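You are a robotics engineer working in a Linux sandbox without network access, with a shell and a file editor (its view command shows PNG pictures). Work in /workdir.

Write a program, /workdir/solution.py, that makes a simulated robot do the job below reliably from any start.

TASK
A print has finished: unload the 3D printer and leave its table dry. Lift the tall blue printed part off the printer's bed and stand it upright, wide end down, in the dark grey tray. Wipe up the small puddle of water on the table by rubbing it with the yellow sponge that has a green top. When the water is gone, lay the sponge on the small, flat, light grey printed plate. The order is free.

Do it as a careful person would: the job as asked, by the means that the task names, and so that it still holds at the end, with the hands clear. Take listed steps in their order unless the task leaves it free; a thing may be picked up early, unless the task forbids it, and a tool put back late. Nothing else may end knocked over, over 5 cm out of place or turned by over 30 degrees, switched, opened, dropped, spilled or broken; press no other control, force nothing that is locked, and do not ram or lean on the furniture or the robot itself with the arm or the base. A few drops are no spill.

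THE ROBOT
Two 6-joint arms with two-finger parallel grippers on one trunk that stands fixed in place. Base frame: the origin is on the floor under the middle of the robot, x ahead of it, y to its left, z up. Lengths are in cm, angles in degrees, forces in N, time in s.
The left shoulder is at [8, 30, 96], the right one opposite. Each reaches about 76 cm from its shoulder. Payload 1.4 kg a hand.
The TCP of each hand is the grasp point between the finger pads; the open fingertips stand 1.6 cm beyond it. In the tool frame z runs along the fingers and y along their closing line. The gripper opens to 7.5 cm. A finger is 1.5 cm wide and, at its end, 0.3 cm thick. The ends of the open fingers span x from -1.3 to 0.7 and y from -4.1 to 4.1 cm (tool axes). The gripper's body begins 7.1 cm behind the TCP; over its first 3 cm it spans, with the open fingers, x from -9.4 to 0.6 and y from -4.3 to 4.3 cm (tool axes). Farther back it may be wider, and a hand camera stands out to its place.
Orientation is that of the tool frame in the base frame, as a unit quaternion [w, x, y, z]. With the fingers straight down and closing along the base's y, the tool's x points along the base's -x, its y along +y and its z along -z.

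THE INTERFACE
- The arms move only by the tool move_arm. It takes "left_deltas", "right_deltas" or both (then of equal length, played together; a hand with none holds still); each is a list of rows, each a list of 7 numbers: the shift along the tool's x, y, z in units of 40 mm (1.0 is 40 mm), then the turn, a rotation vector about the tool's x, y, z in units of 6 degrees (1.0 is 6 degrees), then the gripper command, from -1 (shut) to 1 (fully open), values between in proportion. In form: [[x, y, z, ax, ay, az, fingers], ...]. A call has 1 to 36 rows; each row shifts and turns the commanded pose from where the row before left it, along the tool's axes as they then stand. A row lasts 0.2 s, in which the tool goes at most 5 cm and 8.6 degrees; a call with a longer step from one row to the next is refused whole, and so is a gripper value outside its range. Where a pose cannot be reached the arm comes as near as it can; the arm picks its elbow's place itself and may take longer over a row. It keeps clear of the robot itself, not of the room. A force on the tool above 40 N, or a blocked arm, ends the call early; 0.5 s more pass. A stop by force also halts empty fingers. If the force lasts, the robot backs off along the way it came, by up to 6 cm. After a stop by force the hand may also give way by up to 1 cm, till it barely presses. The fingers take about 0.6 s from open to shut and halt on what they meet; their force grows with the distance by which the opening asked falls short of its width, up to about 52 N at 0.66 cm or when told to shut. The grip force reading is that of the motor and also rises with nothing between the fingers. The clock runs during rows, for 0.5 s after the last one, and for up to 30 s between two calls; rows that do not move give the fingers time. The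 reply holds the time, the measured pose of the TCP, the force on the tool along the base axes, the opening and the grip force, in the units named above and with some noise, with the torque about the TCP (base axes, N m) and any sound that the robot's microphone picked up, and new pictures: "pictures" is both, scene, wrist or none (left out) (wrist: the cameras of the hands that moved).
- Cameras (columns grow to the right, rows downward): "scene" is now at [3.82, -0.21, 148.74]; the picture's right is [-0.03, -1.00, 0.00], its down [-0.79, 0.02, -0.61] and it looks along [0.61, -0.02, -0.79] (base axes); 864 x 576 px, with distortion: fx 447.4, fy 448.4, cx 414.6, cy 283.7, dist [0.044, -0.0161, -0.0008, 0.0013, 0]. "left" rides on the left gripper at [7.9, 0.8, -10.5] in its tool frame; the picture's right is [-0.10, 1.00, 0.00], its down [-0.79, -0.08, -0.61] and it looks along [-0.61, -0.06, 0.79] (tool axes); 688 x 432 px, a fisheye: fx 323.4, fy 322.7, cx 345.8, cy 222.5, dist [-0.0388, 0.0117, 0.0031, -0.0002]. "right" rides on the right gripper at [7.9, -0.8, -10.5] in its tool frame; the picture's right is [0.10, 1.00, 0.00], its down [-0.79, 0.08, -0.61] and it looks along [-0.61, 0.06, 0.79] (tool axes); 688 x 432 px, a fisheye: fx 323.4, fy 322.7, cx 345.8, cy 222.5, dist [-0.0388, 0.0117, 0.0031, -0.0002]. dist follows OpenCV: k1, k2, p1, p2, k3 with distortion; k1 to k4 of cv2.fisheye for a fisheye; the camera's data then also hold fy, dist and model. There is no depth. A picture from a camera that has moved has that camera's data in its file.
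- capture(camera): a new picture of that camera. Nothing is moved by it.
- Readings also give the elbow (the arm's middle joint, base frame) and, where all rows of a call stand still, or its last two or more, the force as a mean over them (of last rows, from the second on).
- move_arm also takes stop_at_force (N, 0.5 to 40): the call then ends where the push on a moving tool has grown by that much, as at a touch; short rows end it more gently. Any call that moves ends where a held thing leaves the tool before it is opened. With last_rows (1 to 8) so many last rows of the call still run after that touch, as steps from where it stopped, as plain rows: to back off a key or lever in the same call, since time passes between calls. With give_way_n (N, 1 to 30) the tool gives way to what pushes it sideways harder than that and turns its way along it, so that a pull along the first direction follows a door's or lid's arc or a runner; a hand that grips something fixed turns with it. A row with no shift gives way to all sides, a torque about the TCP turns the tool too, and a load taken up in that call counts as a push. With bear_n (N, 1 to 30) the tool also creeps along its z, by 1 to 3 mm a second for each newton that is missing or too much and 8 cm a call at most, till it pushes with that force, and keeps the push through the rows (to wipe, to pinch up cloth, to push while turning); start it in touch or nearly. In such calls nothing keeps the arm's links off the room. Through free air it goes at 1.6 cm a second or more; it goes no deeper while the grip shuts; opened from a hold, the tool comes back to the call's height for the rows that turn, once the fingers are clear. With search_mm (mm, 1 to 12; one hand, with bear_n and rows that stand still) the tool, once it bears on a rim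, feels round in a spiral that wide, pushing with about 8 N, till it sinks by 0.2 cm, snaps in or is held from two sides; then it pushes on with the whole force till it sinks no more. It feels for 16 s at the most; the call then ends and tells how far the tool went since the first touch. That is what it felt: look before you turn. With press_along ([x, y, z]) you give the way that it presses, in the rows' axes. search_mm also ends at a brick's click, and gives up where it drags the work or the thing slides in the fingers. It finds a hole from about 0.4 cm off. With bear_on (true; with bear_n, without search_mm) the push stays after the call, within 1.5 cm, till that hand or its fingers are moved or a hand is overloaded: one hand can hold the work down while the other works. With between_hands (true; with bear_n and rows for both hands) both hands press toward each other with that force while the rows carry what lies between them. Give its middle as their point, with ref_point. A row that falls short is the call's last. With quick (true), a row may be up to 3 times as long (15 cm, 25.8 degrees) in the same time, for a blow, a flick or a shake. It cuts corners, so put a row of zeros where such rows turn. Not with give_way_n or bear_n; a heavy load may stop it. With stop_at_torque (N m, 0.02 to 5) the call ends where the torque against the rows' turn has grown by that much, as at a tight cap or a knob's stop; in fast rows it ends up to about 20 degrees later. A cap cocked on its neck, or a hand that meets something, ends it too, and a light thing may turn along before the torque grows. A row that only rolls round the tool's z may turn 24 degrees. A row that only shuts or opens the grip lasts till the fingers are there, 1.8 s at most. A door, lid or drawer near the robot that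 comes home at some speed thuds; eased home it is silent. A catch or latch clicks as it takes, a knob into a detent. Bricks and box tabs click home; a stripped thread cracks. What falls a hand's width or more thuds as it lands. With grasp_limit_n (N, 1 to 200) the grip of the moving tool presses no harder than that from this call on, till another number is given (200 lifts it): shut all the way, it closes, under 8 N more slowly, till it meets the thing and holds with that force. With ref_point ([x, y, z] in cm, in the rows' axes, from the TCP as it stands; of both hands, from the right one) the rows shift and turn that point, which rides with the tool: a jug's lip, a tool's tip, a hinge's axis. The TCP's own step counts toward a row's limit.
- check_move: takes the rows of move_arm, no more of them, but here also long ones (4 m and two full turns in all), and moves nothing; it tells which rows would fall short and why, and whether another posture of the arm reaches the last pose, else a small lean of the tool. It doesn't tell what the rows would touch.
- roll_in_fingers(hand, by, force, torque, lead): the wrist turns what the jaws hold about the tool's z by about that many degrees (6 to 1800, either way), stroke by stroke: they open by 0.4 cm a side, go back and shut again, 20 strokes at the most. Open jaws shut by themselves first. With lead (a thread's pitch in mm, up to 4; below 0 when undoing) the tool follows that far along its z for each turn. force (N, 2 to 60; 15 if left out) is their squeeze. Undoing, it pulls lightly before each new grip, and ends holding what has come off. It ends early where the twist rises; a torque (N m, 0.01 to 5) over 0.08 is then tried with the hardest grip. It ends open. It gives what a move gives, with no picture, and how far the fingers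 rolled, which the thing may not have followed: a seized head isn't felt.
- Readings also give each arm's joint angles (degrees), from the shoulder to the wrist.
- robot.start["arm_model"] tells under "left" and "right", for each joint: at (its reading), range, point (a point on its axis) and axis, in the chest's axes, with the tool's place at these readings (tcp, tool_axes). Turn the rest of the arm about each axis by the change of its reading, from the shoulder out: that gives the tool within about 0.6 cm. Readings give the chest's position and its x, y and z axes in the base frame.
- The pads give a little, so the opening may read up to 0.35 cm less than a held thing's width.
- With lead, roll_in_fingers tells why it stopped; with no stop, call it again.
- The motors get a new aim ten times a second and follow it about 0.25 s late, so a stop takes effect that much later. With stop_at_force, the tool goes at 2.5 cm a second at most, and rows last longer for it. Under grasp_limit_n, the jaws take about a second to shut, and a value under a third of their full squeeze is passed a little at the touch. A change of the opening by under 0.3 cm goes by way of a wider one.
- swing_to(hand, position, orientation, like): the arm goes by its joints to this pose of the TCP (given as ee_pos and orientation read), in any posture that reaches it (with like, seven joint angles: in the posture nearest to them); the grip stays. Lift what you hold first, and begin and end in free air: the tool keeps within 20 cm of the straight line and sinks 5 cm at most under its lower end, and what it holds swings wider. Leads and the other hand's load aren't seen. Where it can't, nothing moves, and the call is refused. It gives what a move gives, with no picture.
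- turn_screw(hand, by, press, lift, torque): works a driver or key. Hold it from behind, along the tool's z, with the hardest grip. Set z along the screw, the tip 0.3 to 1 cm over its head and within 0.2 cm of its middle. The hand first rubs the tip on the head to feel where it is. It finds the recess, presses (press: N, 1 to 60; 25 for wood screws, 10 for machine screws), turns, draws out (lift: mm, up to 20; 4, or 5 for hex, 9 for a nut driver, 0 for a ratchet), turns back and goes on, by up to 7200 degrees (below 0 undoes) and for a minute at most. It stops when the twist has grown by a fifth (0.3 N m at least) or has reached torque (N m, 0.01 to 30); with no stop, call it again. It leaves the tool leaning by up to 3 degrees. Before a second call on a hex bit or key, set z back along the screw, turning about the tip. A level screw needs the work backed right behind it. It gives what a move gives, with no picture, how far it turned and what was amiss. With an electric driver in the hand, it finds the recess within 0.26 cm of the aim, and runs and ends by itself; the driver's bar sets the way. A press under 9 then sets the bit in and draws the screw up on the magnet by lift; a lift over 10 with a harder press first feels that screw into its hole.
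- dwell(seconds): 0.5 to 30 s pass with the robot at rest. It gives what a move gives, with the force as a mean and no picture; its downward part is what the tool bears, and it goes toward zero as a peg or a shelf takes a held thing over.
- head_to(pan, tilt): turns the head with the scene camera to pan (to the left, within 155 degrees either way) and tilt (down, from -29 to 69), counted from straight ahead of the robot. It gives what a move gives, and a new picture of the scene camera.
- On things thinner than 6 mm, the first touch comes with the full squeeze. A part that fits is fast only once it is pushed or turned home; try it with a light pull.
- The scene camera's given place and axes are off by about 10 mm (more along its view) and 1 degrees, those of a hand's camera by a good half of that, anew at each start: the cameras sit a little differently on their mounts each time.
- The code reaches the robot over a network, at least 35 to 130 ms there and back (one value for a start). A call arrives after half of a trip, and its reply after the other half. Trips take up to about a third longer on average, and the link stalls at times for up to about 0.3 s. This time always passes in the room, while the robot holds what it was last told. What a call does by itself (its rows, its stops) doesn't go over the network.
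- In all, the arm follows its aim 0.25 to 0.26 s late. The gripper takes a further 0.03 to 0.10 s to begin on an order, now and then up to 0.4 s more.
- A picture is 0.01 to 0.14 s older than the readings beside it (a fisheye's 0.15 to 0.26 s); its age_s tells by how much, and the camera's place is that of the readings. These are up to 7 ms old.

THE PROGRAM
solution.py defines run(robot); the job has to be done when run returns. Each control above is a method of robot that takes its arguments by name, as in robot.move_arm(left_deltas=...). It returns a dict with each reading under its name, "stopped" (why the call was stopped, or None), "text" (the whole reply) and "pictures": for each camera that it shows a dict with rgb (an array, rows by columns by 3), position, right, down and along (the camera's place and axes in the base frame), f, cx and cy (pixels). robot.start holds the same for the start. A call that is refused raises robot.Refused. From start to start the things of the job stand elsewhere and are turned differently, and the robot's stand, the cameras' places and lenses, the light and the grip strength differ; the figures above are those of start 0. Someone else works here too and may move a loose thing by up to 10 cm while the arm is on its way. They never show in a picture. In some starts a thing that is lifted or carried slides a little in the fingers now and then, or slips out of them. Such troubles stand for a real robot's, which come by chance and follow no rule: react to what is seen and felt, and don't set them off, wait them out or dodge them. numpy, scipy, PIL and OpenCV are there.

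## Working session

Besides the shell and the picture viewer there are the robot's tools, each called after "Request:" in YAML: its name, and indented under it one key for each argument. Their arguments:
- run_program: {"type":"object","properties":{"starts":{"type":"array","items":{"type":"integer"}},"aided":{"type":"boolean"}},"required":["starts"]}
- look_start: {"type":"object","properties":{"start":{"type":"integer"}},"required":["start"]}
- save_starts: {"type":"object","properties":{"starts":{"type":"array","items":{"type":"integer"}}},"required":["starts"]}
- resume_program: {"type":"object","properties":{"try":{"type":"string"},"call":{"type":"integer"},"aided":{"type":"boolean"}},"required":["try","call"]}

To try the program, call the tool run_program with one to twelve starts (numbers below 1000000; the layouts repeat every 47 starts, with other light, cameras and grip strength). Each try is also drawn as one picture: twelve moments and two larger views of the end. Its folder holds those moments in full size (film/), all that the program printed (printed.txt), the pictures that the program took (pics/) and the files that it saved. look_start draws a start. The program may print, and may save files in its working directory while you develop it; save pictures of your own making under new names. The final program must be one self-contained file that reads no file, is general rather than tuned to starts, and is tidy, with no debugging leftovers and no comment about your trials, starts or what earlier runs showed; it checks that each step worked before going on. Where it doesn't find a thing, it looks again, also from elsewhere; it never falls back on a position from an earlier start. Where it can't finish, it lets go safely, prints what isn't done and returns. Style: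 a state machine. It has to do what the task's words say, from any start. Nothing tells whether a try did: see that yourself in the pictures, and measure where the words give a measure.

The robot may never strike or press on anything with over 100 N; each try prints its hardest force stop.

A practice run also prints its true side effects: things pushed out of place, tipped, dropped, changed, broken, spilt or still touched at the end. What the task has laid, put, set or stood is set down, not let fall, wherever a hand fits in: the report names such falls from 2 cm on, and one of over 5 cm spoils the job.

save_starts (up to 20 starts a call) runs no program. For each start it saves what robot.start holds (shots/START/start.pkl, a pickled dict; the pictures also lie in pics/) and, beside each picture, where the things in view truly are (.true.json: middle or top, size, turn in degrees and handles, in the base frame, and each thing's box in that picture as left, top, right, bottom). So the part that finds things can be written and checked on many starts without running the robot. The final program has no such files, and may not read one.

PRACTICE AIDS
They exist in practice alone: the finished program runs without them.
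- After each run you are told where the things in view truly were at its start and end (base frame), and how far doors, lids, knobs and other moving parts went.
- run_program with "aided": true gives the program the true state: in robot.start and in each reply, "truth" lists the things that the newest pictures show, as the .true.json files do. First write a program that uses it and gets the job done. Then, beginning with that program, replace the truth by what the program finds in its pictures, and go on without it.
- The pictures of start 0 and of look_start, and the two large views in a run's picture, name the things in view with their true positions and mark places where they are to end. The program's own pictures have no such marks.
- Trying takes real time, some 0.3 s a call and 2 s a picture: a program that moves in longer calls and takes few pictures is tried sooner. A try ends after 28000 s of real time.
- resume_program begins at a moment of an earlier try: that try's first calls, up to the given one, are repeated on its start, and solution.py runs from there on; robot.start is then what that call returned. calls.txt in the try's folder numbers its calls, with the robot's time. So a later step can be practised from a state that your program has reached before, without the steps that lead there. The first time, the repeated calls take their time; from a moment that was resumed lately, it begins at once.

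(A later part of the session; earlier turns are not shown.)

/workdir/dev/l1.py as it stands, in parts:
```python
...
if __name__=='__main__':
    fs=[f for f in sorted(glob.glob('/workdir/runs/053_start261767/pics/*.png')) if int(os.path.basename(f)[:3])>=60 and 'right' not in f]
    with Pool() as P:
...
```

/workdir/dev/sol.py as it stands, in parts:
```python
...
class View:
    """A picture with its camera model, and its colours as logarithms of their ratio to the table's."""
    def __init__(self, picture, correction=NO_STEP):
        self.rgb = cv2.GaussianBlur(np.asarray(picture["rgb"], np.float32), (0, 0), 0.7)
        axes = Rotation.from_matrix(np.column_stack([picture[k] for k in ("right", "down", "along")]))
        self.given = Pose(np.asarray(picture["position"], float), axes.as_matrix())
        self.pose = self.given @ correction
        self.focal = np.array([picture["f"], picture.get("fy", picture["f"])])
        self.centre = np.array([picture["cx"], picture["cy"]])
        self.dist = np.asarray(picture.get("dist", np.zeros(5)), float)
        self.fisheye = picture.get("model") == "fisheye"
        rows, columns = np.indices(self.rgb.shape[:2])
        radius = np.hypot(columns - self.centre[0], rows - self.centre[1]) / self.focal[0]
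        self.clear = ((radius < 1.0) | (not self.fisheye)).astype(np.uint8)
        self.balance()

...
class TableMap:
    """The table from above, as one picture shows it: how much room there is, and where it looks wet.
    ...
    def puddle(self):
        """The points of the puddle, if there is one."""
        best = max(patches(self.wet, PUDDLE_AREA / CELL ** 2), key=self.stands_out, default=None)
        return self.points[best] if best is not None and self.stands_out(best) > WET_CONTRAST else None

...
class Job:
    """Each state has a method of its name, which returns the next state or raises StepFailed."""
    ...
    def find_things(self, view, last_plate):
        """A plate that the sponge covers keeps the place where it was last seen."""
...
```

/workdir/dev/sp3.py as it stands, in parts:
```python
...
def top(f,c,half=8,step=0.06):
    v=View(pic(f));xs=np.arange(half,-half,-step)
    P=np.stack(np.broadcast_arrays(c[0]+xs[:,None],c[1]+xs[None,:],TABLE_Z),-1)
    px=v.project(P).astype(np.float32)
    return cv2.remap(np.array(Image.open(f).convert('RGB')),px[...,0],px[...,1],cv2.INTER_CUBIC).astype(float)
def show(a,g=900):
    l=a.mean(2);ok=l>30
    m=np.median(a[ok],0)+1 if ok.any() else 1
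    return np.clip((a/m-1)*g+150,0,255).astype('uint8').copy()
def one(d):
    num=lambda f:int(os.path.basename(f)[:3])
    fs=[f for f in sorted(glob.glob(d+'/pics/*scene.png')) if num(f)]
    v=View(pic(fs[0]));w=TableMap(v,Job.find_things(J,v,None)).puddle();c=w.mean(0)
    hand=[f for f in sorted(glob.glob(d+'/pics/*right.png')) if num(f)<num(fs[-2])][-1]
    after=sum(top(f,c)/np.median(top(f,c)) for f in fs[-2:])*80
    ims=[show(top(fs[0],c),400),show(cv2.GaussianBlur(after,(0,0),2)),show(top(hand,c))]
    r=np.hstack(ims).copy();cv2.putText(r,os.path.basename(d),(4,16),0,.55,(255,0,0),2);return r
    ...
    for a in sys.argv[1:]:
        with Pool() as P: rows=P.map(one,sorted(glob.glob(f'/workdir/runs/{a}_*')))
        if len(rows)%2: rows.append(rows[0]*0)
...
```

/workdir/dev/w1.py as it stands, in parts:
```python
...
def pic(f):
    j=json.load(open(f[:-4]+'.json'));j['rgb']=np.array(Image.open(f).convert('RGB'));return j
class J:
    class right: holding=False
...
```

View /workdir/dev/sp_061.jpg

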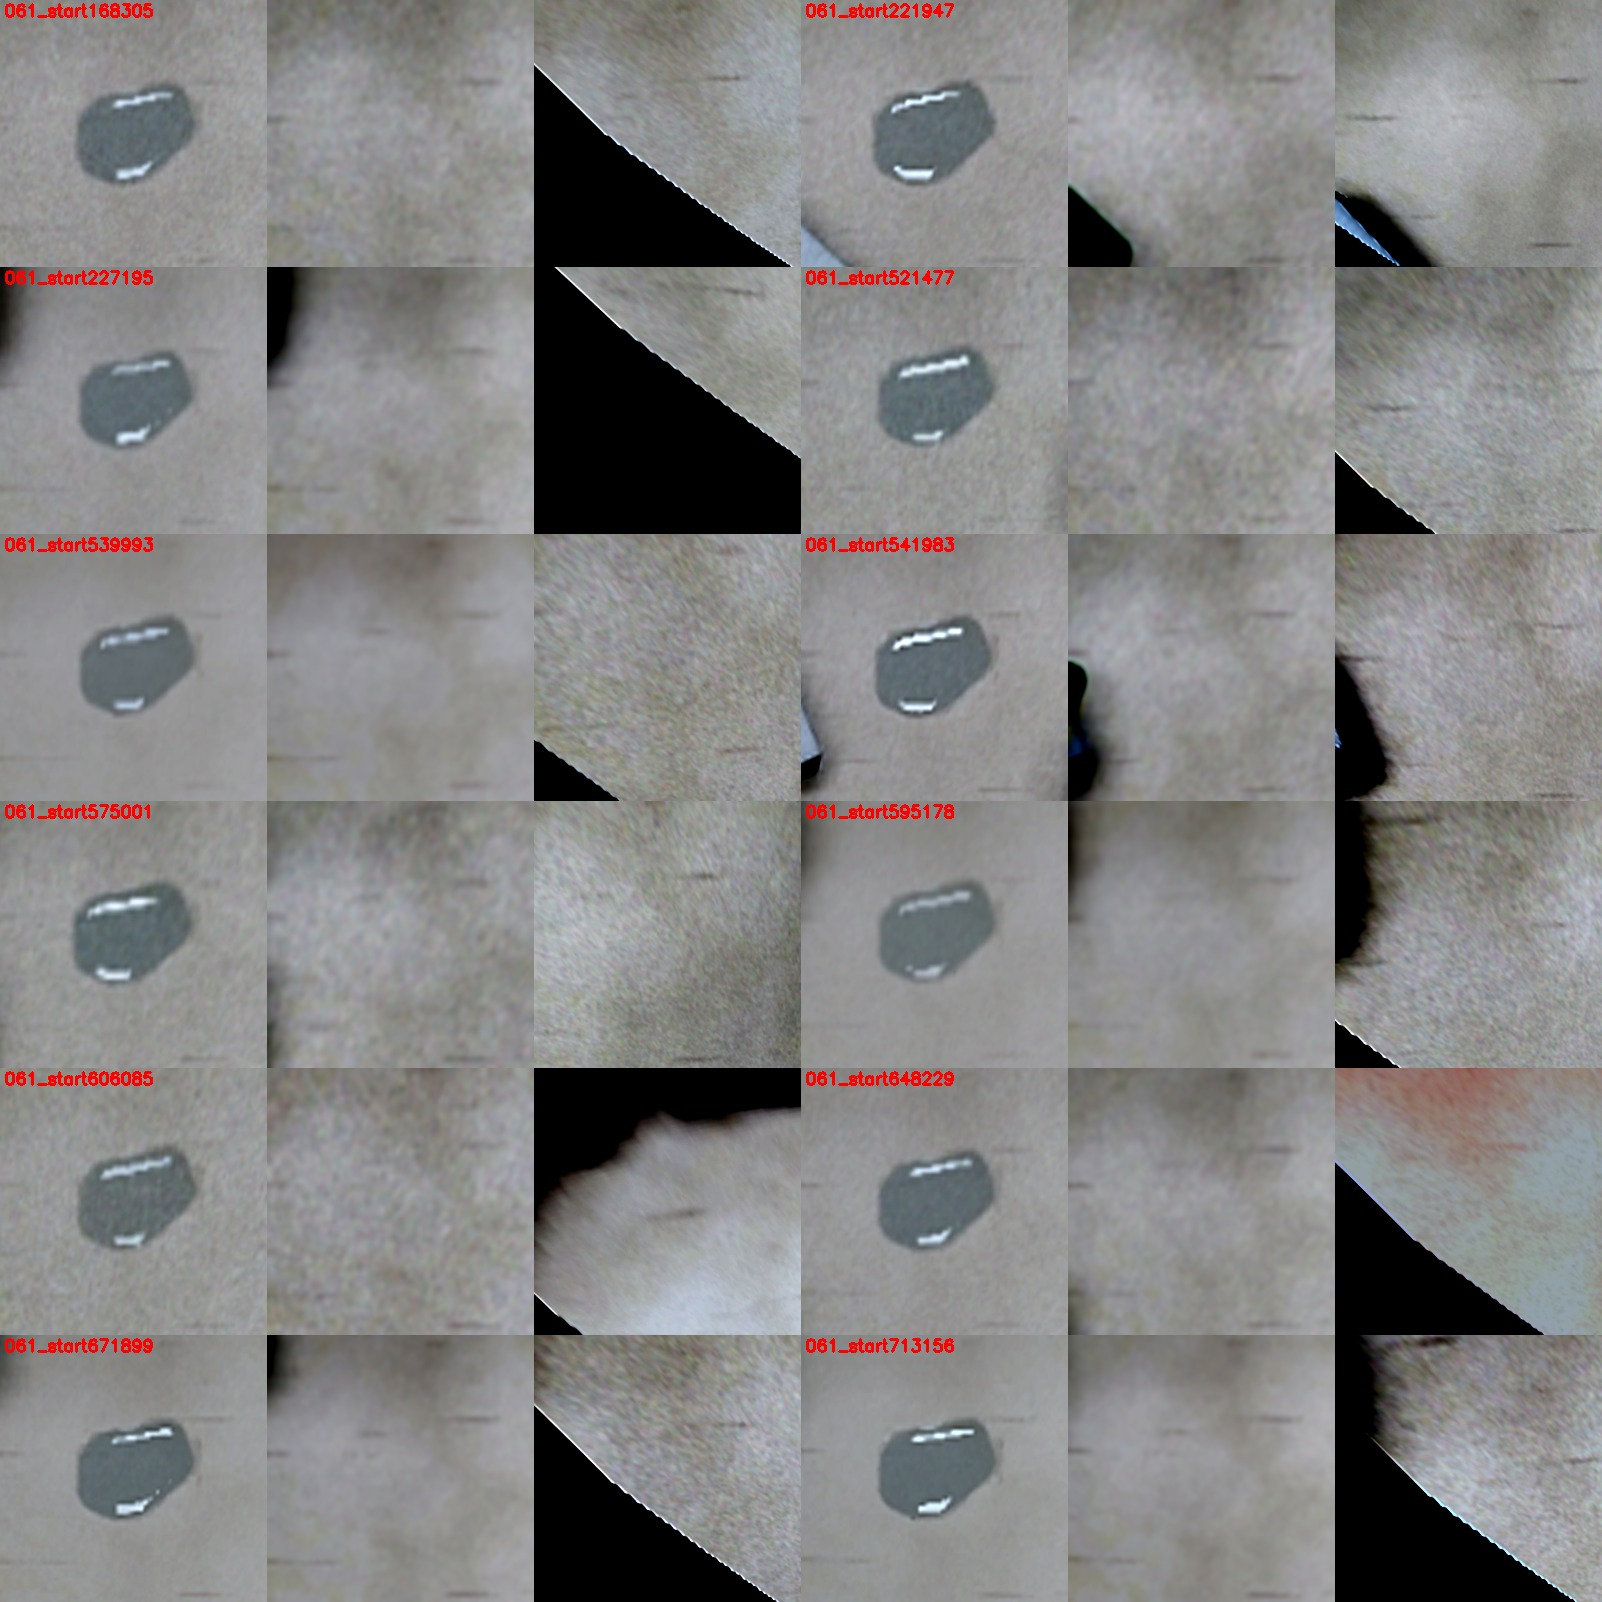

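View /workdir/dev/z.jpg

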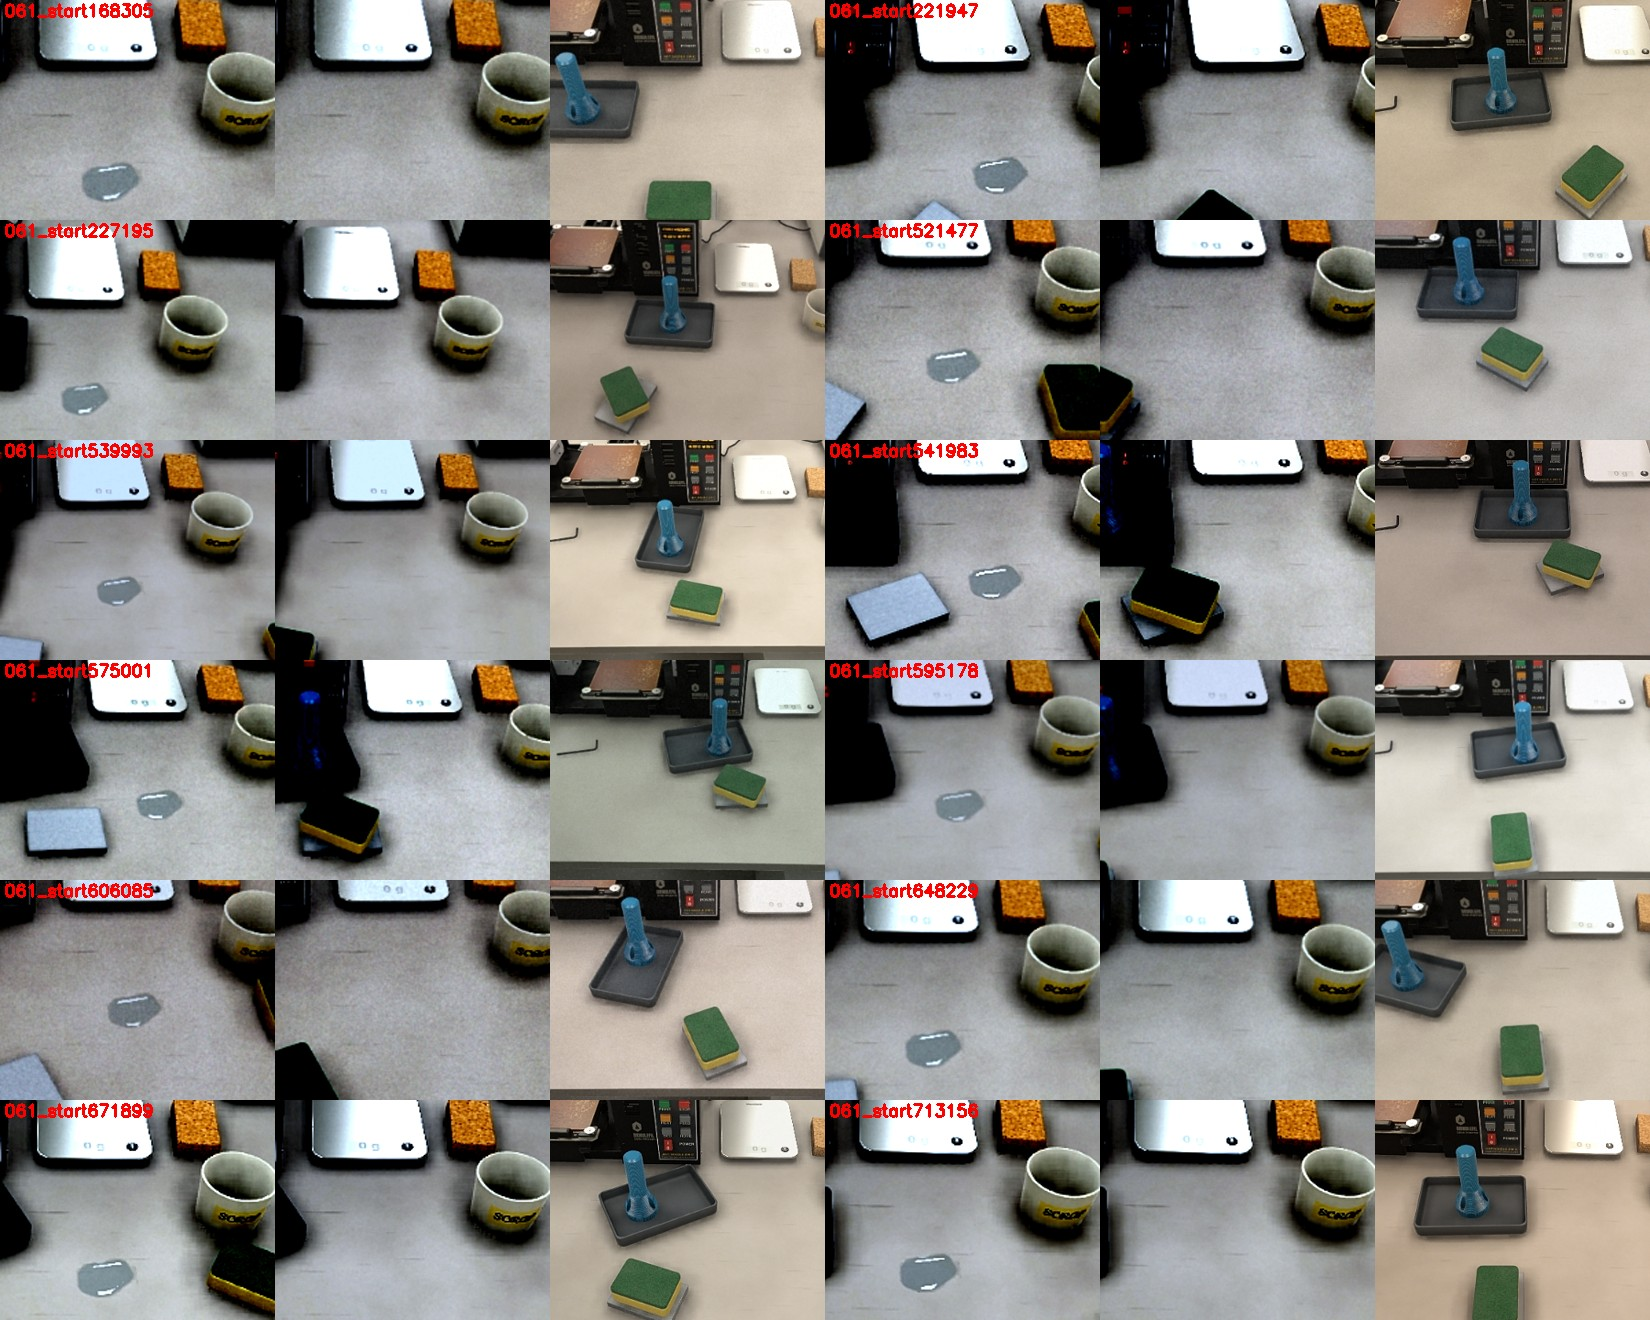

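```bash
cd /workdir/dev && d=$(ls -d /workdir/runs/060_*209455); ls $d $d/pics | tr '\n' ' '; echo; cat $d/printed.txt | head -60
cat > zz.py <<'E'
from sp3 import *
d=glob.glob('/workdir/runs/060_*209455')[0]
num=lambda f:int(os.path.basename(f)[:3])
fs=[f for f in sorted(glob.glob(d+'/pics/*scene.png')) if num(f)]
v=View(pic(fs[0]));w=TableMap(v,Job.find_things(J,v,None)).puddle();c=w.mean(0);print(c)
al=[f for f in sorted(glob.glob(d+'/pics/*.png')) if 'left' not in f and (num(f)>=70 or f==fs[0])]
ims=[]
for f in al:
    a=show(cv2.GaussianBlur(top(f,c,8,0.05),(0,0),1.5),700)
    cv2.putText(a,os.path.basename(f),(4,16),0,.55,(255,0,0),2);ims.append(a)
while len(ims)%5: ims.append(ims[0]*0)
Image.fromarray(np.vstack([np.hstack(ims[i:i+5]) for i in range(0,len(ims),5)])).save('z2.jpg',quality=92)
E
python3 zz.py
```

```text
/workdir/runs/060_start209455: calls.txt film film.png pics printed.txt solution.py  /workdir/runs/060_start209455/pics: 000_left.json 000_left.png 000_right.json 000_right.png 000_scene.json 000_scene.png 001_left.json 001_left.png 003_left.json 003_left.png 005_right.json 005_right.png 008_right.json 008_right.png 012_scene.json 012_scene.png 016_left.json 016_left.png 018_left.json 018_left.png 021_left.json 021_left.png 023_left.json 023_left.png 027_left.json 027_left.png 030_left.json 030_left.png 034_left.json 034_left.png 035_scene.json 035_scene.png 039_left.json 039_left.png 040_scene.json 040_scene.png 060_scene.json 060_scene.png 063_right.json 063_right.png 066_right.json 066_right.png 075_right.json 075_right.png 079_right.json 079_right.png 080_scene.json 080_scene.png 105_right.json 105_right.png 106_scene.json 106_scene.png 108_right.json 108_right.png 124_right.json 124_right.png 126_right.json 126_right.png 130_scene.json 130_scene.png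 
The job is done.
[ 52.17813268 -24.84213759  90.        ]
```

View /workdir/dev/z2.jpg

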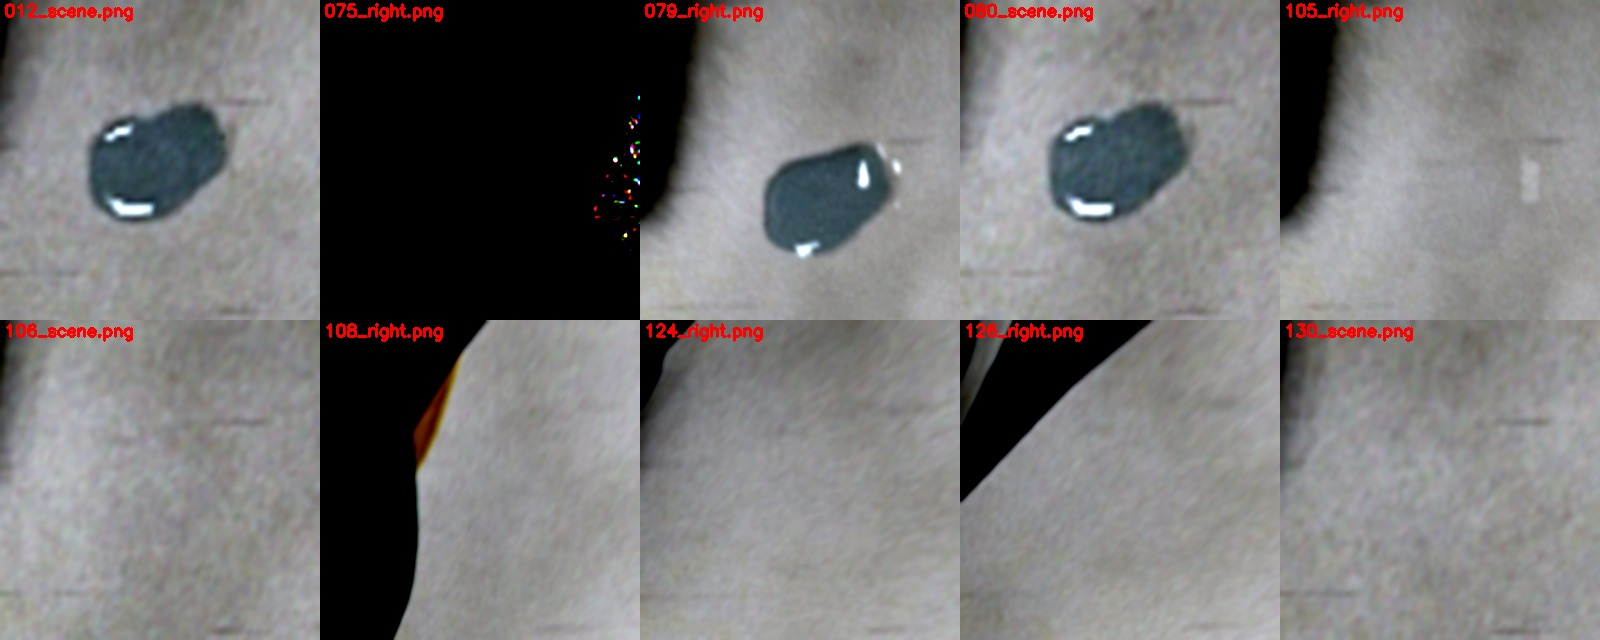

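```bash
cd /workdir && grep -n "def \|^class " solution.py | sed -n 1,200p; d=$(ls -d /workdir/runs/060_*209455); sed -n 76,112p $d/calls.txt | cut -c1-220
```

```text
71:class StepFailed(Exception):
77:def unit(v):
81:def turn(rotvec):
85:def rotvec(matrix):
89:def arccos(cosine):
93:def bearing(v):
97:def towards(heading):
101:def wrap(angle, period=360.0):
105:def flat_distance(a, b):
109:def at_height(point, z):
113:def swing(a, b):
118:def tool_axes(heading, lean):
124:class Pose:
130:    def upright(at, yaw=0.0):
134:    def yaw(self):
138:    def tilt(self):
141:    def place(self, points):
144:    def local(self, points):
147:    def shifted(self, by):
150:    def inverse(self):
153:    def __matmul__(self, other):
157:    def step(values):
167:def ring(length, width, corner, z):
175:def slab(length, width, height, corner):
179:def lathe(*profile):
183:def ramp(value, low, high):
187:def part_colour(view):
193:def green_colour(view):
198:def sponge_colour(view):
203:def tray_colour(view):
207:def plate_colour(view):
212:class Shape:
219:    def middle(self):
222:    def edges(self, spacing=0.7):
245:class View:
248:    def __init__(self, picture, correction=NO_STEP):
262:    def balance(self, covered=None):
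276:    def bend(self, angle):
279:    def project(self, points):
292:    def ray(self, pixel):
302:    def on_level(self, pixel, z):
306:    def sample(self, image, points):
309:    def outline(self, pieces, pose, spacing=0.4):
323:    def silhouette(self, pieces, pose):
329:    def hide(self, mask, margin):
332:    def hide_balls(self, balls):
341:def light_colour(colours):
346:def pick(image, pixels):
351:def grow(mask, pixels):
355:def opened(mask, size):
359:def closed(mask, size):
363:def within(area, point):
367:def grid(area, z, cell=CELL):
372:def patches(mask, least):
381:def edge_offsets(view, colour, pixels, outward, search):
397:def fit_outline(view, shape, colour, guess, slack, reach, frame=None):
407:    def posed(x):
410:    def misfit(x):
430:def agreement(view, shape, colour, pose):
441:def best_fit(view, shape, colour, guesses, slack, reach, frame=None, least=0.55):
453:def snapped(view, shape, colour, pose, radius):
467:def find_flat(view, shape, expected=None, stance=NO_STEP):
486:    def fit(poses):
493:def find_sponge(view):
497:    def green_top(pose):
508:def levelled(seen, hand):
515:def measure_flat(view, shape, expected, hand):
523:def find_foot(view, expected):
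531:def on_bed(part):
535:def find_part(view):
555:def measure_fallen(view, expected):
562:def measure_part(view, expected):
577:def measure_held(view, shape, hand, held, gap):
596:def camera_correction(view, tool, lightness):
612:def excess(values, trusted, size):
618:class TableMap:
625:    def __init__(self, view, things):
644:    def room_at(self, points):
649:    def stands_out(self, patch):
654:    def puddle(self):
659:    def drops(self, middle, contrast):
674:class Arm:
677:    def __init__(self, robot, side):
688:    def read(self, reply):
695:    def heading(self):
699:    def holding(self):
702:    def heading_to(self, point):
705:    def links(self, pose):
712:    def spare_reach(self, pose):
716:    def within_reach(self, pose):
720:    def raised(self, rise):
726:    def leeway(self, pose):
736:    def hand_balls(self, pose):
743:    def balls(self):
748:    def freedom(self, pose, part):
756:    def stand_off(self, pose, way):
761:    def fingers(self):
767:    def play(self, steps, **options):
779:    def wait(self, seconds, **options):
782:    def move(self, *poses, speed=FAST):
793:    def shift(self, *ways, speed=STEADY):
796:    def error(self, pose):
800:    def reach(self, pose, speed=STEADY, tolerance=0.35):
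811:    def rise_to(self, z):
815:    def go_aside(self, x, y, heading, lean):
822:    def withdraw(self):
832:    def touch_down(self, goal):
848:    def shut(self, force):
852:    def open(self, opening=FULL_OPENING):
856:    def let_go(self):
861:    def look(self):
866:    def look_from(self, x, y, heading):
874:    def calibrate(self):
887:class Head:
890:    def __init__(self, robot, arms):
895:    def look(self, angles=HEAD_ANGLES[0]):
899:    def hide_arms(self, view):
904:    def learn(self, shape, view, seen, measured):
909:        def misfit(x):
919:def choose(candidates, merit):
923:def lean_of(up):
928:def hand_pose(held, at, heading, lean):
934:def placing(arm, held, at, heading, lean):
939:def rests_on(thing, support, shape, margin):
944:def plan_part_grip(arm, part):
949:    def gripping(lean, short):
952:    def merit(choice):
960:def gripped_lying(grip, part):
967:def can_stand(held):
972:def plan_pick_up(arm, things, printer_front):
980:    def gripping(height, skew, lean, roll):
985:    def spare(grip):
992:    def merit(choice):
1004:def plan_lay_down(arm, held, table):
1010:    def laying(spot, twist):
1013:    def merit(choice):
1025:def plan_set_down(arm, held, things):
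1034:    def setting(along, across, twist, tip):
1039:    def merit(choice):
1052:def plan_sponge_grip(arm, sponge, goals):
1055:    def gripping(lean, flip, roll):
1059:    def merit(choice):
1069:def plan_tip(arm, sponge):
1077:def plan_wipe(arm, held, table, water, part):
1087:    def room(at, heading):
1091:    def beside(heading, side):
1095:    def merit(choice):
1103:    def passable(start, end):
1118:def plan_lay(arm, held, plate, part):
1122:    def laying(skew):
1126:    def merit(skew):
1133:def plan_lookouts(arm, goal, part):
1142:def plan_put_down(arm, held, table, part):
1147:    def putting(spot, lean):
1150:    def merit(spot):
1163:class State(Enum):
1184:class Job:
1187:    def __init__(self, robot):
1206:    def run(self):
1217:    def may_try(self, state):
1221:    def fallen(self):
1226:    def views(self):
1235:    def look_round(self, wanted):
1258:    def find_things(self, view, last_plate):
1274:    def feel_and_see(self, arm, shape):
1287:    def sponge_follows(self):
1295:    def leave(self, arm):
1308:    def prepare(self):
1313:    def survey(self):
1341:    def approach_part(self):
1365:    def grasp_part(self):
1399:    def fetch_part(self):
1411:    def lift_part(self):
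1432:    def regrip_part(self):
1439:    def pick_up_part(self):
1470:    def turn_part(self):
1483:    def set_part(self):
1506:    def see_tray(self):
1523:    def tip_sponge(self):
1535:    def grasp_sponge(self):
1571:    def check_water(self):
1585:    def wipe(self):
1596:    def lay_sponge(self):
1620:    def recover(self):
1637:    def put_down(self):
1653:def run(robot):
76 116.3 s move_arm
77 117.0 s move_arm
78 117.8 s move_arm
79 125.5 s move_arm
80 133.3 s move_arm
81 136.4 s move_arm
82 137.8 s move_arm
83 138.9 s move_arm
84 140.5 s move_arm
85 141.3 s move_arm
86 142.4 s head_to
87 148.2 s move_arm
88 149.0 s move_arm
89 151.0 s move_arm
90 151.8 s move_arm
91 153.2 s move_arm
92 154.0 s move_arm
93 154.8 s move_arm
94 155.5 s move_arm
95 156.3 s move_arm
96 157.0 s move_arm
97 157.8 s move_arm
98 158.6 s move_arm
99 160.1 s move_arm
100 161.7 s move_arm
101 162.8 s move_arm
102 163.6 s move_arm
103 165.4 s move_arm
104 166.2 s move_arm
105 167.2 s move_arm
106 171.1 s move_arm
107 172.2 s head_to
```

```bash
cd /workdir/dev && cat w1.py | head -40; ls
```

```text
"""cache of head pictures: shots and runs (first survey + all later), with things found"""
import sys,glob,json,os,cv2,pickle,numpy as np
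from multiprocessing import Pool
from sol import *
from PIL import Image
cv2.setNumThreads(1)
def pic(f):
    j=json.load(open(f[:-4]+'.json'));j['rgb']=np.array(Image.open(f).convert('RGB'));return j
class J:
    class right: holding=False
class FakeRobot:
    def __init__(s,start): s.start=start
def shot(d):
    st=pickle.load(open(d+'/start.pkl','rb'))
    v=View(st['pictures']['scene']);r=FakeRobot(st);arms=Arm(r,'left'),Arm(r,'right');Head(r,arms).hide_arms(v)
    th=Job.find_things(J,v,None)
    return dict(key=os.path.basename(d),file=d+'/pics/000_scene.png',clear=np.packbits(v.clear),things={s.name:(p.at,p.axes) for s,p in th.items()},kind='shot')
def runpic(f):
    v=View(pic(f));th=Job.find_things(J,v,None)
    return dict(key=f.split('/')[3]+':'+os.path.basename(f)[:3],file=f,clear=np.packbits(v.clear),things={s.name:(p.at,p.axes) for s,p in th.items()},kind='run')
SH={s.name:s for s in (PART,SPONGE,TRAY,PLATE)}
def load(e):
    v=View(pic(e['file']));v.clear=np.unpackbits(e['clear']).reshape(v.clear.shape).copy()
    return v,{SH[k]:Pose(*p) for k,p in e['things'].items()}
if __name__=='__main__':
    ds=sorted(glob.glob('/workdir/shots/*'))
    fs=[]
    for d in sorted(glob.glob('/workdir/runs/*')):
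        if int(os.path.basename(d)[:3])<12: continue
        p=[f for f in sorted(glob.glob(d+'/pics/*scene.png')) if not os.path.basename(f).startswith('000')]
        if len(p)>1: fs+=[p[0],p[-1]]
    with Pool() as P: out=P.map(shot,ds)+P.map(runpic,fs)
    pickle.dump(out,open('w1.pkl','wb'));print(len(out))
a1.py
a2.py
a3.py
a4.py
build.sh
cam.py
chk.py
diag7.py
diag8.py
diag9.py
diag_head.py
e1.py
e2.py
e3.py
e4.py
e5.py
ed.py
ed2.py
final_v1.py
final_v2.py
final_v3.py
final_v4.py
final_v5.py
final_v6.py
h1.py
h2.py
h3.pkl
h3.py
h4.py
h5.py
harness.py
inject1.py
inject2.py
inject3.py
inject4.py
inject5.py
inject6.py
inject7.py
kin.py
l1.py
l2.py
l3.py
l4.py
l5.py
l6.pkl
l6.py
lg.py
lib0.py
m0.jpg
m1.jpg
m2.jpg
m2.py
m3.jpg
mont.py
ov.py
p1.bak
p1.v5
p1.v6
p1_vision.py
p2.bak
p2.v5
p2.v6
p2_robot.py
p3.bak
p3.v5
p3.v6
p3_job.py
reach.py
s1.pkl
s1.py
sol.py
sp.png
sp.py
sp2.py
sp3.py
sp4.py
sp_051.jpg
sp_052.jpg
sp_053.jpg
sp_060.jpg
sp_061.jpg
summ.py
t1.py
t10.py
t11.py
t12.py
t13.py
t14.py
t15.py
t16.py
t17.py
t18.py
t19.py
t2.py
t20.py
t21.py
t22.py
t23.py
t24.py
t25.py
t26.py
t27.py
t28.py
t29.py
t3.py
t30.py
t31.py
t4.py
t5.py
t6.py
t7.py
t8.py
t9.py
v1
w1.pkl
w1.py
w10.py
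w11.py
w12.py
w13.py
w14.py
w15.pkl
w15.py
w16.py
w17.py
w18.py
w19.py
w2.py
w20.py
w21.py
w22.py
w23.py
w3.py
w4.py
w5.py
w6.py
w7.py
w8.py
w9.py
x1.py
z.jpg
z.py
z1.jpg
z2.jpg
zz.py
```

```bash
cd /workdir && sed -n 1,70p solution.py; sed -n 610,672p solution.py; sed -n 1075,1117p solution.py; sed -n 1568,1620p solution.py
```

```text
"""Unload the 3D printer and wipe its table dry.

The left hand stands the blue part in the tray. The right hand wipes up the water with the sponge
and lays the sponge on the grey plate. The head camera finds the things, the hand cameras measure
them from close by, and a state machine chooses each next step from what is seen and felt.
Lengths are in cm and angles in degrees, in the base frame unless said otherwise.
"""
from collections import Counter
from dataclasses import dataclass
from enum import Enum, auto
from itertools import product

import cv2
import numpy as np
from scipy.optimize import least_squares
from scipy.spatial.distance import cdist
from scipy.spatial.transform import Rotation

UP = np.array([0.0, 0.0, 1.0])

# The workplace
TABLE_Z = 90.0
TABLE_TINT = np.array([1.0, 0.94, 0.87])
BED_Z = TABLE_Z + 8.9
WORK_AREA = (24.0, 88.0, -68.0, 58.0)           # x from, x to, y from, y to
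FREE_TABLE_END = 79.0                           # x beyond which machines stand
PRINTER_FRONT = 8.0                             # a hand on the table stays this far short of the part on the bed
CELL = 0.25                                     # grid of the views from above
TRAY_FLOOR = 0.4
STEM_RADIUS = 1.55
PART_MIDDLE = 5.3                               # height of the middle of the part's outline

# The robot; points are in tool axes
UPPER_ARM, FOREARM, WRIST_LINK = 26.4, 25.2, 7.4
LEAST_SPARE = 0.7                               # reach to spare, below which the force reading runs wild
NEARLY_STRAIGHT = 2.0                           # and below which the arm sways
WRIST = np.array([-4.4, 0.0, -16.6])
FINGERTIP = np.array([0.7, 3.9, 1.6])           # of the open hand
HAND_CAMERA = np.array([[7.9, 0.0, -11.0], [8.1, 0.0, -12.5]])
HAND_CAMERA_RADIUS = 1.9                        # of the balls round those points that cover the camera
FULL_OPENING = 7.5
ROW_TIME, ROW_SHIFT, ROW_TURN, ROWS_PER_CALL = 0.2, 4.0, 6.0, 36

# Where to look from: the head's pan and tilt, then x, y and heading of the raised left hand
HEAD_ANGLES = ((0, 47), (-22, 52), (22, 42), (0, 62))
LOOKOUTS = ((32, 0, -45), (26, 20, -20), (40, 30, 0))

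# The job; speeds are in cm/s, forces in N and areas in cm2
FAST, STEADY, SLOW, GENTLE = 16.0, 9.0, 4.0, 1.5
HOVER, SINK_STEP = 6.0, 0.6                     # a load is set down from this height, in such steps
TRAVEL_Z, LOOKOUT_Z = TABLE_Z + 13.0, TABLE_Z + 24.0
PART_GRIP_HEIGHT, PART_FETCH_HEIGHT = 11.2, 7.8
PART_LOOSE_HEIGHT = 12.8                        # gripped higher than this, the part is held by too little of it
PART_GRIP_LEAN = (72, 104)
GRIP_DEPTH = (-0.7, 1.15)                       # how far beyond the TCP the stem's axis may lie
PICK_UP_OPENING = 5.8                           # of the fingers round a fallen part
PART_LIFT, DRAW_OUT = 4.0, 14.0                 # the part's way out of the printer
CREEP = 0.8                                     # how far the soft arm gives way outward as its load touches down
SPONGE_GRIP_HEIGHT = 2.2
SPONGE_HOLD_WIDTH = 2.8                         # a narrower grip has the sponge only by its edge or on its side
PART_GRIP_FORCE, PINCH_FORCE, SPONGE_GRIP_FORCE = 200, 15, 12
PUDDLE_AREA, DROP_AREA = 9.0, 2.0               # least wet areas, before and after wiping
WET_CONTRAST, SPECK_CONTRAST = 0.035, 0.015     # how much darker than the table these are, and smaller specks
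WIPE_RADIUS = 8.0                               # how far from the puddle's middle drops are looked for
WIPE_OVERLAP = 2.8                              # how far the sponge's outline has to pass the water's edge
WIPE_MARGIN = (-1.0, 1.3)                       # least and most that this outline keeps from things
FARTHEST_MOVE = 14.0                            # how far a loose thing may lie from where it was last seen
ATTEMPTS, SETBACKS = 6, 20                      # tries at one step, and failed steps in all




def excess(values, trusted, size):
    """How far values lie above the median of their neighbours, of which those not trusted count as zero."""
    coded = np.where(trusted, np.clip(128 + 250 * values, 0, 255), 128).astype(np.uint8)
    return values - (cv2.medianBlur(coded, size) - 127.5) / 250


class TableMap:
    """The table from above, as one picture shows it: how much room there is, and where it looks wet.

    Water is darker and bluer than the table and, unlike a shadow, has a sharp rim. Glare spoils the hue
    and the picture's brightest channel, so darkness is read from its dimmest one.
    """

    def __init__(self, view, things):
        self.points = grid(WORK_AREA, TABLE_Z)
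        images = view.tone[..., view.white.argmin()], view.lightness, view.blueness, view.rgb.max(axis=2)
        light, grey, blue, peak = (cv2.GaussianBlur(view.sample(image, self.points), (0, 0), 1.2) for image in images)
        glare = peak > 250
        plain = (view.sample(view.clear, self.points) > 0) & (np.abs(light) < 0.45)
        lit = plain & ~glare & (light > -0.2)
        blue = np.where(glare, 0, blue - (np.median(blue[lit]) if lit.any() else 0))
        table = plain & (np.abs(blue) < 0.12)
        self.dark, self.speckle = -excess(light, table, 49), -excess(grey, True, 15)
        dim, blue = self.dark > WET_CONTRAST, excess(blue, table, 49)
        taken = opened(~plain | (self.dark > 0.24) | (blue < -0.045), 2) | opened((blue > 0.1) & ~dim, 9)
        for shape, pose in things.items():
            taken |= view.sample(view.silhouette(shape.pieces, pose), self.points)
        free = (patches(grow(taken, 5) == 0, 1) or [np.zeros_like(plain)])[0] & (self.points[..., 0] < FREE_TABLE_END)
        inside, outside = (cv2.distanceTransform(np.uint8(grow(free, 5) == k), cv2.DIST_L2, 5) for k in (1, 0))
        self.room = (inside - outside) * CELL
        self.wet = opened(closed(dim & ((blue > 0.015) | glare) & free, 5), 3)

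    def room_at(self, points):
        """How far each point lies from the nearest thing or edge; below zero inside a thing."""
        cells = (np.asarray(points)[:, :2] - self.points[0, 0, :2]) / CELL
        return pick(self.room, cells[None, :, ::-1])[0]

    def stands_out(self, patch):
        """How much darker a patch is than most of the table close round it."""
        around = (grow(patch, 4) > grow(patch, 2)) & (self.room > 0)
        return np.median(self.dark[patch]) - np.percentile(self.dark[around], 75) if around.any() else 0.0

    def puddle(self):
        """The points of the puddle, if there is one."""
        best = max(patches(self.wet, PUDDLE_AREA / CELL ** 2), key=self.stands_out, default=None)
        return self.points[best] if best is not None and self.stands_out(best) > WET_CONTRAST else None

    def drops(self, middle, contrast):
        """The points of what is left of a puddle, down to specks of that contrast, if anything is.

        A speck that clings to a thing is its shadow.
        """
        distance = np.linalg.norm(self.points - middle, axis=-1)
        near = distance < WIPE_RADIUS + 2
        drops = [p for p in patches(self.wet * near, DROP_AREA / CELL ** 2) if self.stands_out(p) > WET_CONTRAST]
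        specks = [p for p in patches(opened(self.speckle > contrast, 2) * near, 3)
                  if distance[p].max() < WIPE_RADIUS and self.room[p].min() > 0.3 and self.room[p].mean() > 1.1]
        return self.points[np.any(drops or specks, axis=0)] if drops or specks else None


# ---------------------------------------------------------------- the robot


def plan_wipe(arm, held, table, water, part):
    """The hand's path: down on the dry table beside the water, across it, then to and fro.

    Where a thing is in the way a stroke ends short of it, by as much as the water allows. The squeezed
    sponge is narrower than its outline.
    """
    margin = np.clip(table.room_at(water).min() - WIPE_OVERLAP, *WIPE_MARGIN)
    middle, lean = water.mean(axis=0), lean_of(held.axes[:, 2])
    footprint = SPONGE.edges(1.5) * [1, 1, 0]

    def room(at, heading):
        return min(table.room_at(Pose.upright(at, heading).place(footprint)).min() - margin,
                   arm.freedom(placing(arm, held, at, heading, lean), part) - LEAST_SPARE)

    def beside(heading, side):
        way = towards(heading + side)
        return middle + way * (((water - middle) @ way).max() + (footprint @ towards(side)).max() + 1.0)

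    def merit(choice):
        twist, side = choice
        heading = arm.heading_to(middle) + twist
        rooms = [min(room(at, heading), 2.2) for at in np.linspace(beside(heading, side), middle, 3)]
        above = arm.leeway(placing(arm, held, beside(heading, side) + HOVER * UP, heading, lean))
        return (np.dot(rooms, [1.0, 0.2, 0.6]) + 2 * min(above, 1.3) - 0.01 * abs(twist)
                + 0.3 * abs(np.sin(np.radians(side))))

    def passable(start, end):
        return all(room(at, heading) > 0 for at in np.linspace(end, start, 4, endpoint=False))

    twist, side = choose(product((0, -15, 15, -30, 30), range(0, 360, 45)), merit)
    heading = arm.heading_to(middle) + twist
    lanes = (0, -2.2, 2.2, -2.2, 2.2, 0)
    strokes = [-5.0 * towards(side)] + [[x, y * (-1) ** k, 0] for k, x in enumerate(lanes) for y in (-4.8, 4.8)]
    detours = sorted(grid((-7, 7.5, -7, 7.5), 0, 0.5).reshape(-1, 3), key=np.linalg.norm)
    path = [beside(heading, side)]
    for stroke in strokes:
        ends = middle + turn(UP * heading) @ stroke + detours
        path.append(next((end for end in ends if passable(path[-1], end)), path[-1]))
    return [placing(arm, held, at, heading, lean) for at in path]


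        self.feel_and_see(arm, SPONGE)
        return State.CHECK_WATER

    def check_water(self):
        """Close to a thing the strokes end short and can leave a trace too faint to see, so there it wipes twice."""
        arm = self.right
        arm.go_aside(43, 42, 15, lean_of(self.held.axes[:, 2]))
        self.feel_and_see(arm, SPONGE)
        self.look_round((PLATE,))
        if arm.width < SPONGE_HOLD_WIDTH and self.may_try(State.PUT_DOWN):
            return State.PUT_DOWN
        if self.water is None and self.visits[State.WIPE] == 1:
            self.water = self.cramped
        if self.water is not None and self.may_try(State.WIPE):
            return State.WIPE
        return State.LAY_SPONGE

    def wipe(self):
        arm = self.right
        cramped = self.table.room_at(self.water) < WIPE_OVERLAP + WIPE_MARGIN[1]
        self.cramped = self.water[cramped] if cramped.any() else None
        path = plan_wipe(arm, self.held, self.table, self.water, self.obstacle)
        arm.move(arm.stand_off(path[0].shifted(HOVER * UP), 3 * UP))
        arm.touch_down(path[0])
        arm.shift(*np.diff([pose.at for pose in path], axis=0), speed=6.0)
        arm.shift(HOVER * UP)
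        return State.CHECK_WATER

    def lay_sponge(self):
        """Measures the plate with the hand camera, past the sponge, and lowers the sponge on to it."""
        arm, plate, part = self.right, self.things.get(PLATE), self.obstacle
        if not plate:
            raise StepFailed("the plate is not in sight")
        seen = None
        for lookout in plan_lookouts(arm, plan_lay(arm, self.held, plate, part), part):
            arm.reach(lookout, FAST, 1.5)
            view, _ = self.feel_and_see(arm, SPONGE)
            view.hide(view.silhouette(SPONGE.pieces, arm.pose @ self.held), 12)
            view.balance(plate.at)
            seen = measure_flat(view, PLATE, plate.shifted(arm.height_error * UP), arm.pose)
            if seen:
                break
        if not (seen and flat_distance(seen.at, plate.at) < 3.2) and self.visits[State.LAY_SPONGE] < 3:
            raise StepFailed("the hand camera does not show the plate where it was seen from afar")
        goal = plan_lay(arm, self.held, seen or plate.shifted(arm.height_error * UP), part)
        arm.move(goal.shifted(HOVER * UP), speed=STEADY)
        arm.touch_down(goal)
        arm.shift(SINK_STEP * UP, speed=SLOW)
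        arm.let_go()
        self.leave(arm)
        return State.SURVEY

    def recover(self):
```

```bash
cd /workdir/dev && cat > sp5.py <<'E'
"""hand picture before and first hand picture after wiping, same viewpoint, centred on the puddle the hand camera sees"""
from sp3 import *
def one(d):
    num=lambda f:int(os.path.basename(f)[:3])
    fs=[f for f in sorted(glob.glob(d+'/pics/*scene.png')) if num(f)]
    try:
        v=View(pic(fs[0]));w=TableMap(v,Job.find_things(J,v,None)).puddle();c=w.mean(0)
    except Exception as e: return None
    hs=[f for f in sorted(glob.glob(d+'/pics/*right.png')) if num(f)>20]
    pos=[np.array(pic(f)['position']) for f in hs]
    pairs=[(i,j) for i in range(len(hs)) for j in range(i+1,len(hs)) if num(hs[j])-num(hs[i])>12 and j==i+1 and np.linalg.norm(pos[i]-pos[j])<6]
    if not pairs: return None
    i,j=pairs[0]
    ims=[show(top(hs[i],c,8,0.08),400),show(cv2.GaussianBlur(top(hs[j],c,8,0.08),(0,0),1),900)]
    r=np.hstack(ims).copy();cv2.putText(r,os.path.basename(d)+' %d'%num(hs[j]),(4,16),0,.55,(255,0,0),2);return r
if __name__=='__main__':
    ds=[d for a in sys.argv[2:] for d in sorted(glob.glob(f'/workdir/runs/{a}_*'))]
    with Pool() as P: rows=P.map(one,ds)
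    print([os.path.basename(d) for d,r in zip(ds,rows) if r is None])
    rows=[r for r in rows if r is not None]
    while len(rows)%4: rows.append(rows[0]*0)
    Image.fromarray(np.vstack([np.hstack(rows[i:i+4]) for i in range(0,len(rows),4)])).save(sys.argv[1],quality=92)
E
python3 sp5.py z3.jpg 060 061
```

```text
[]
```

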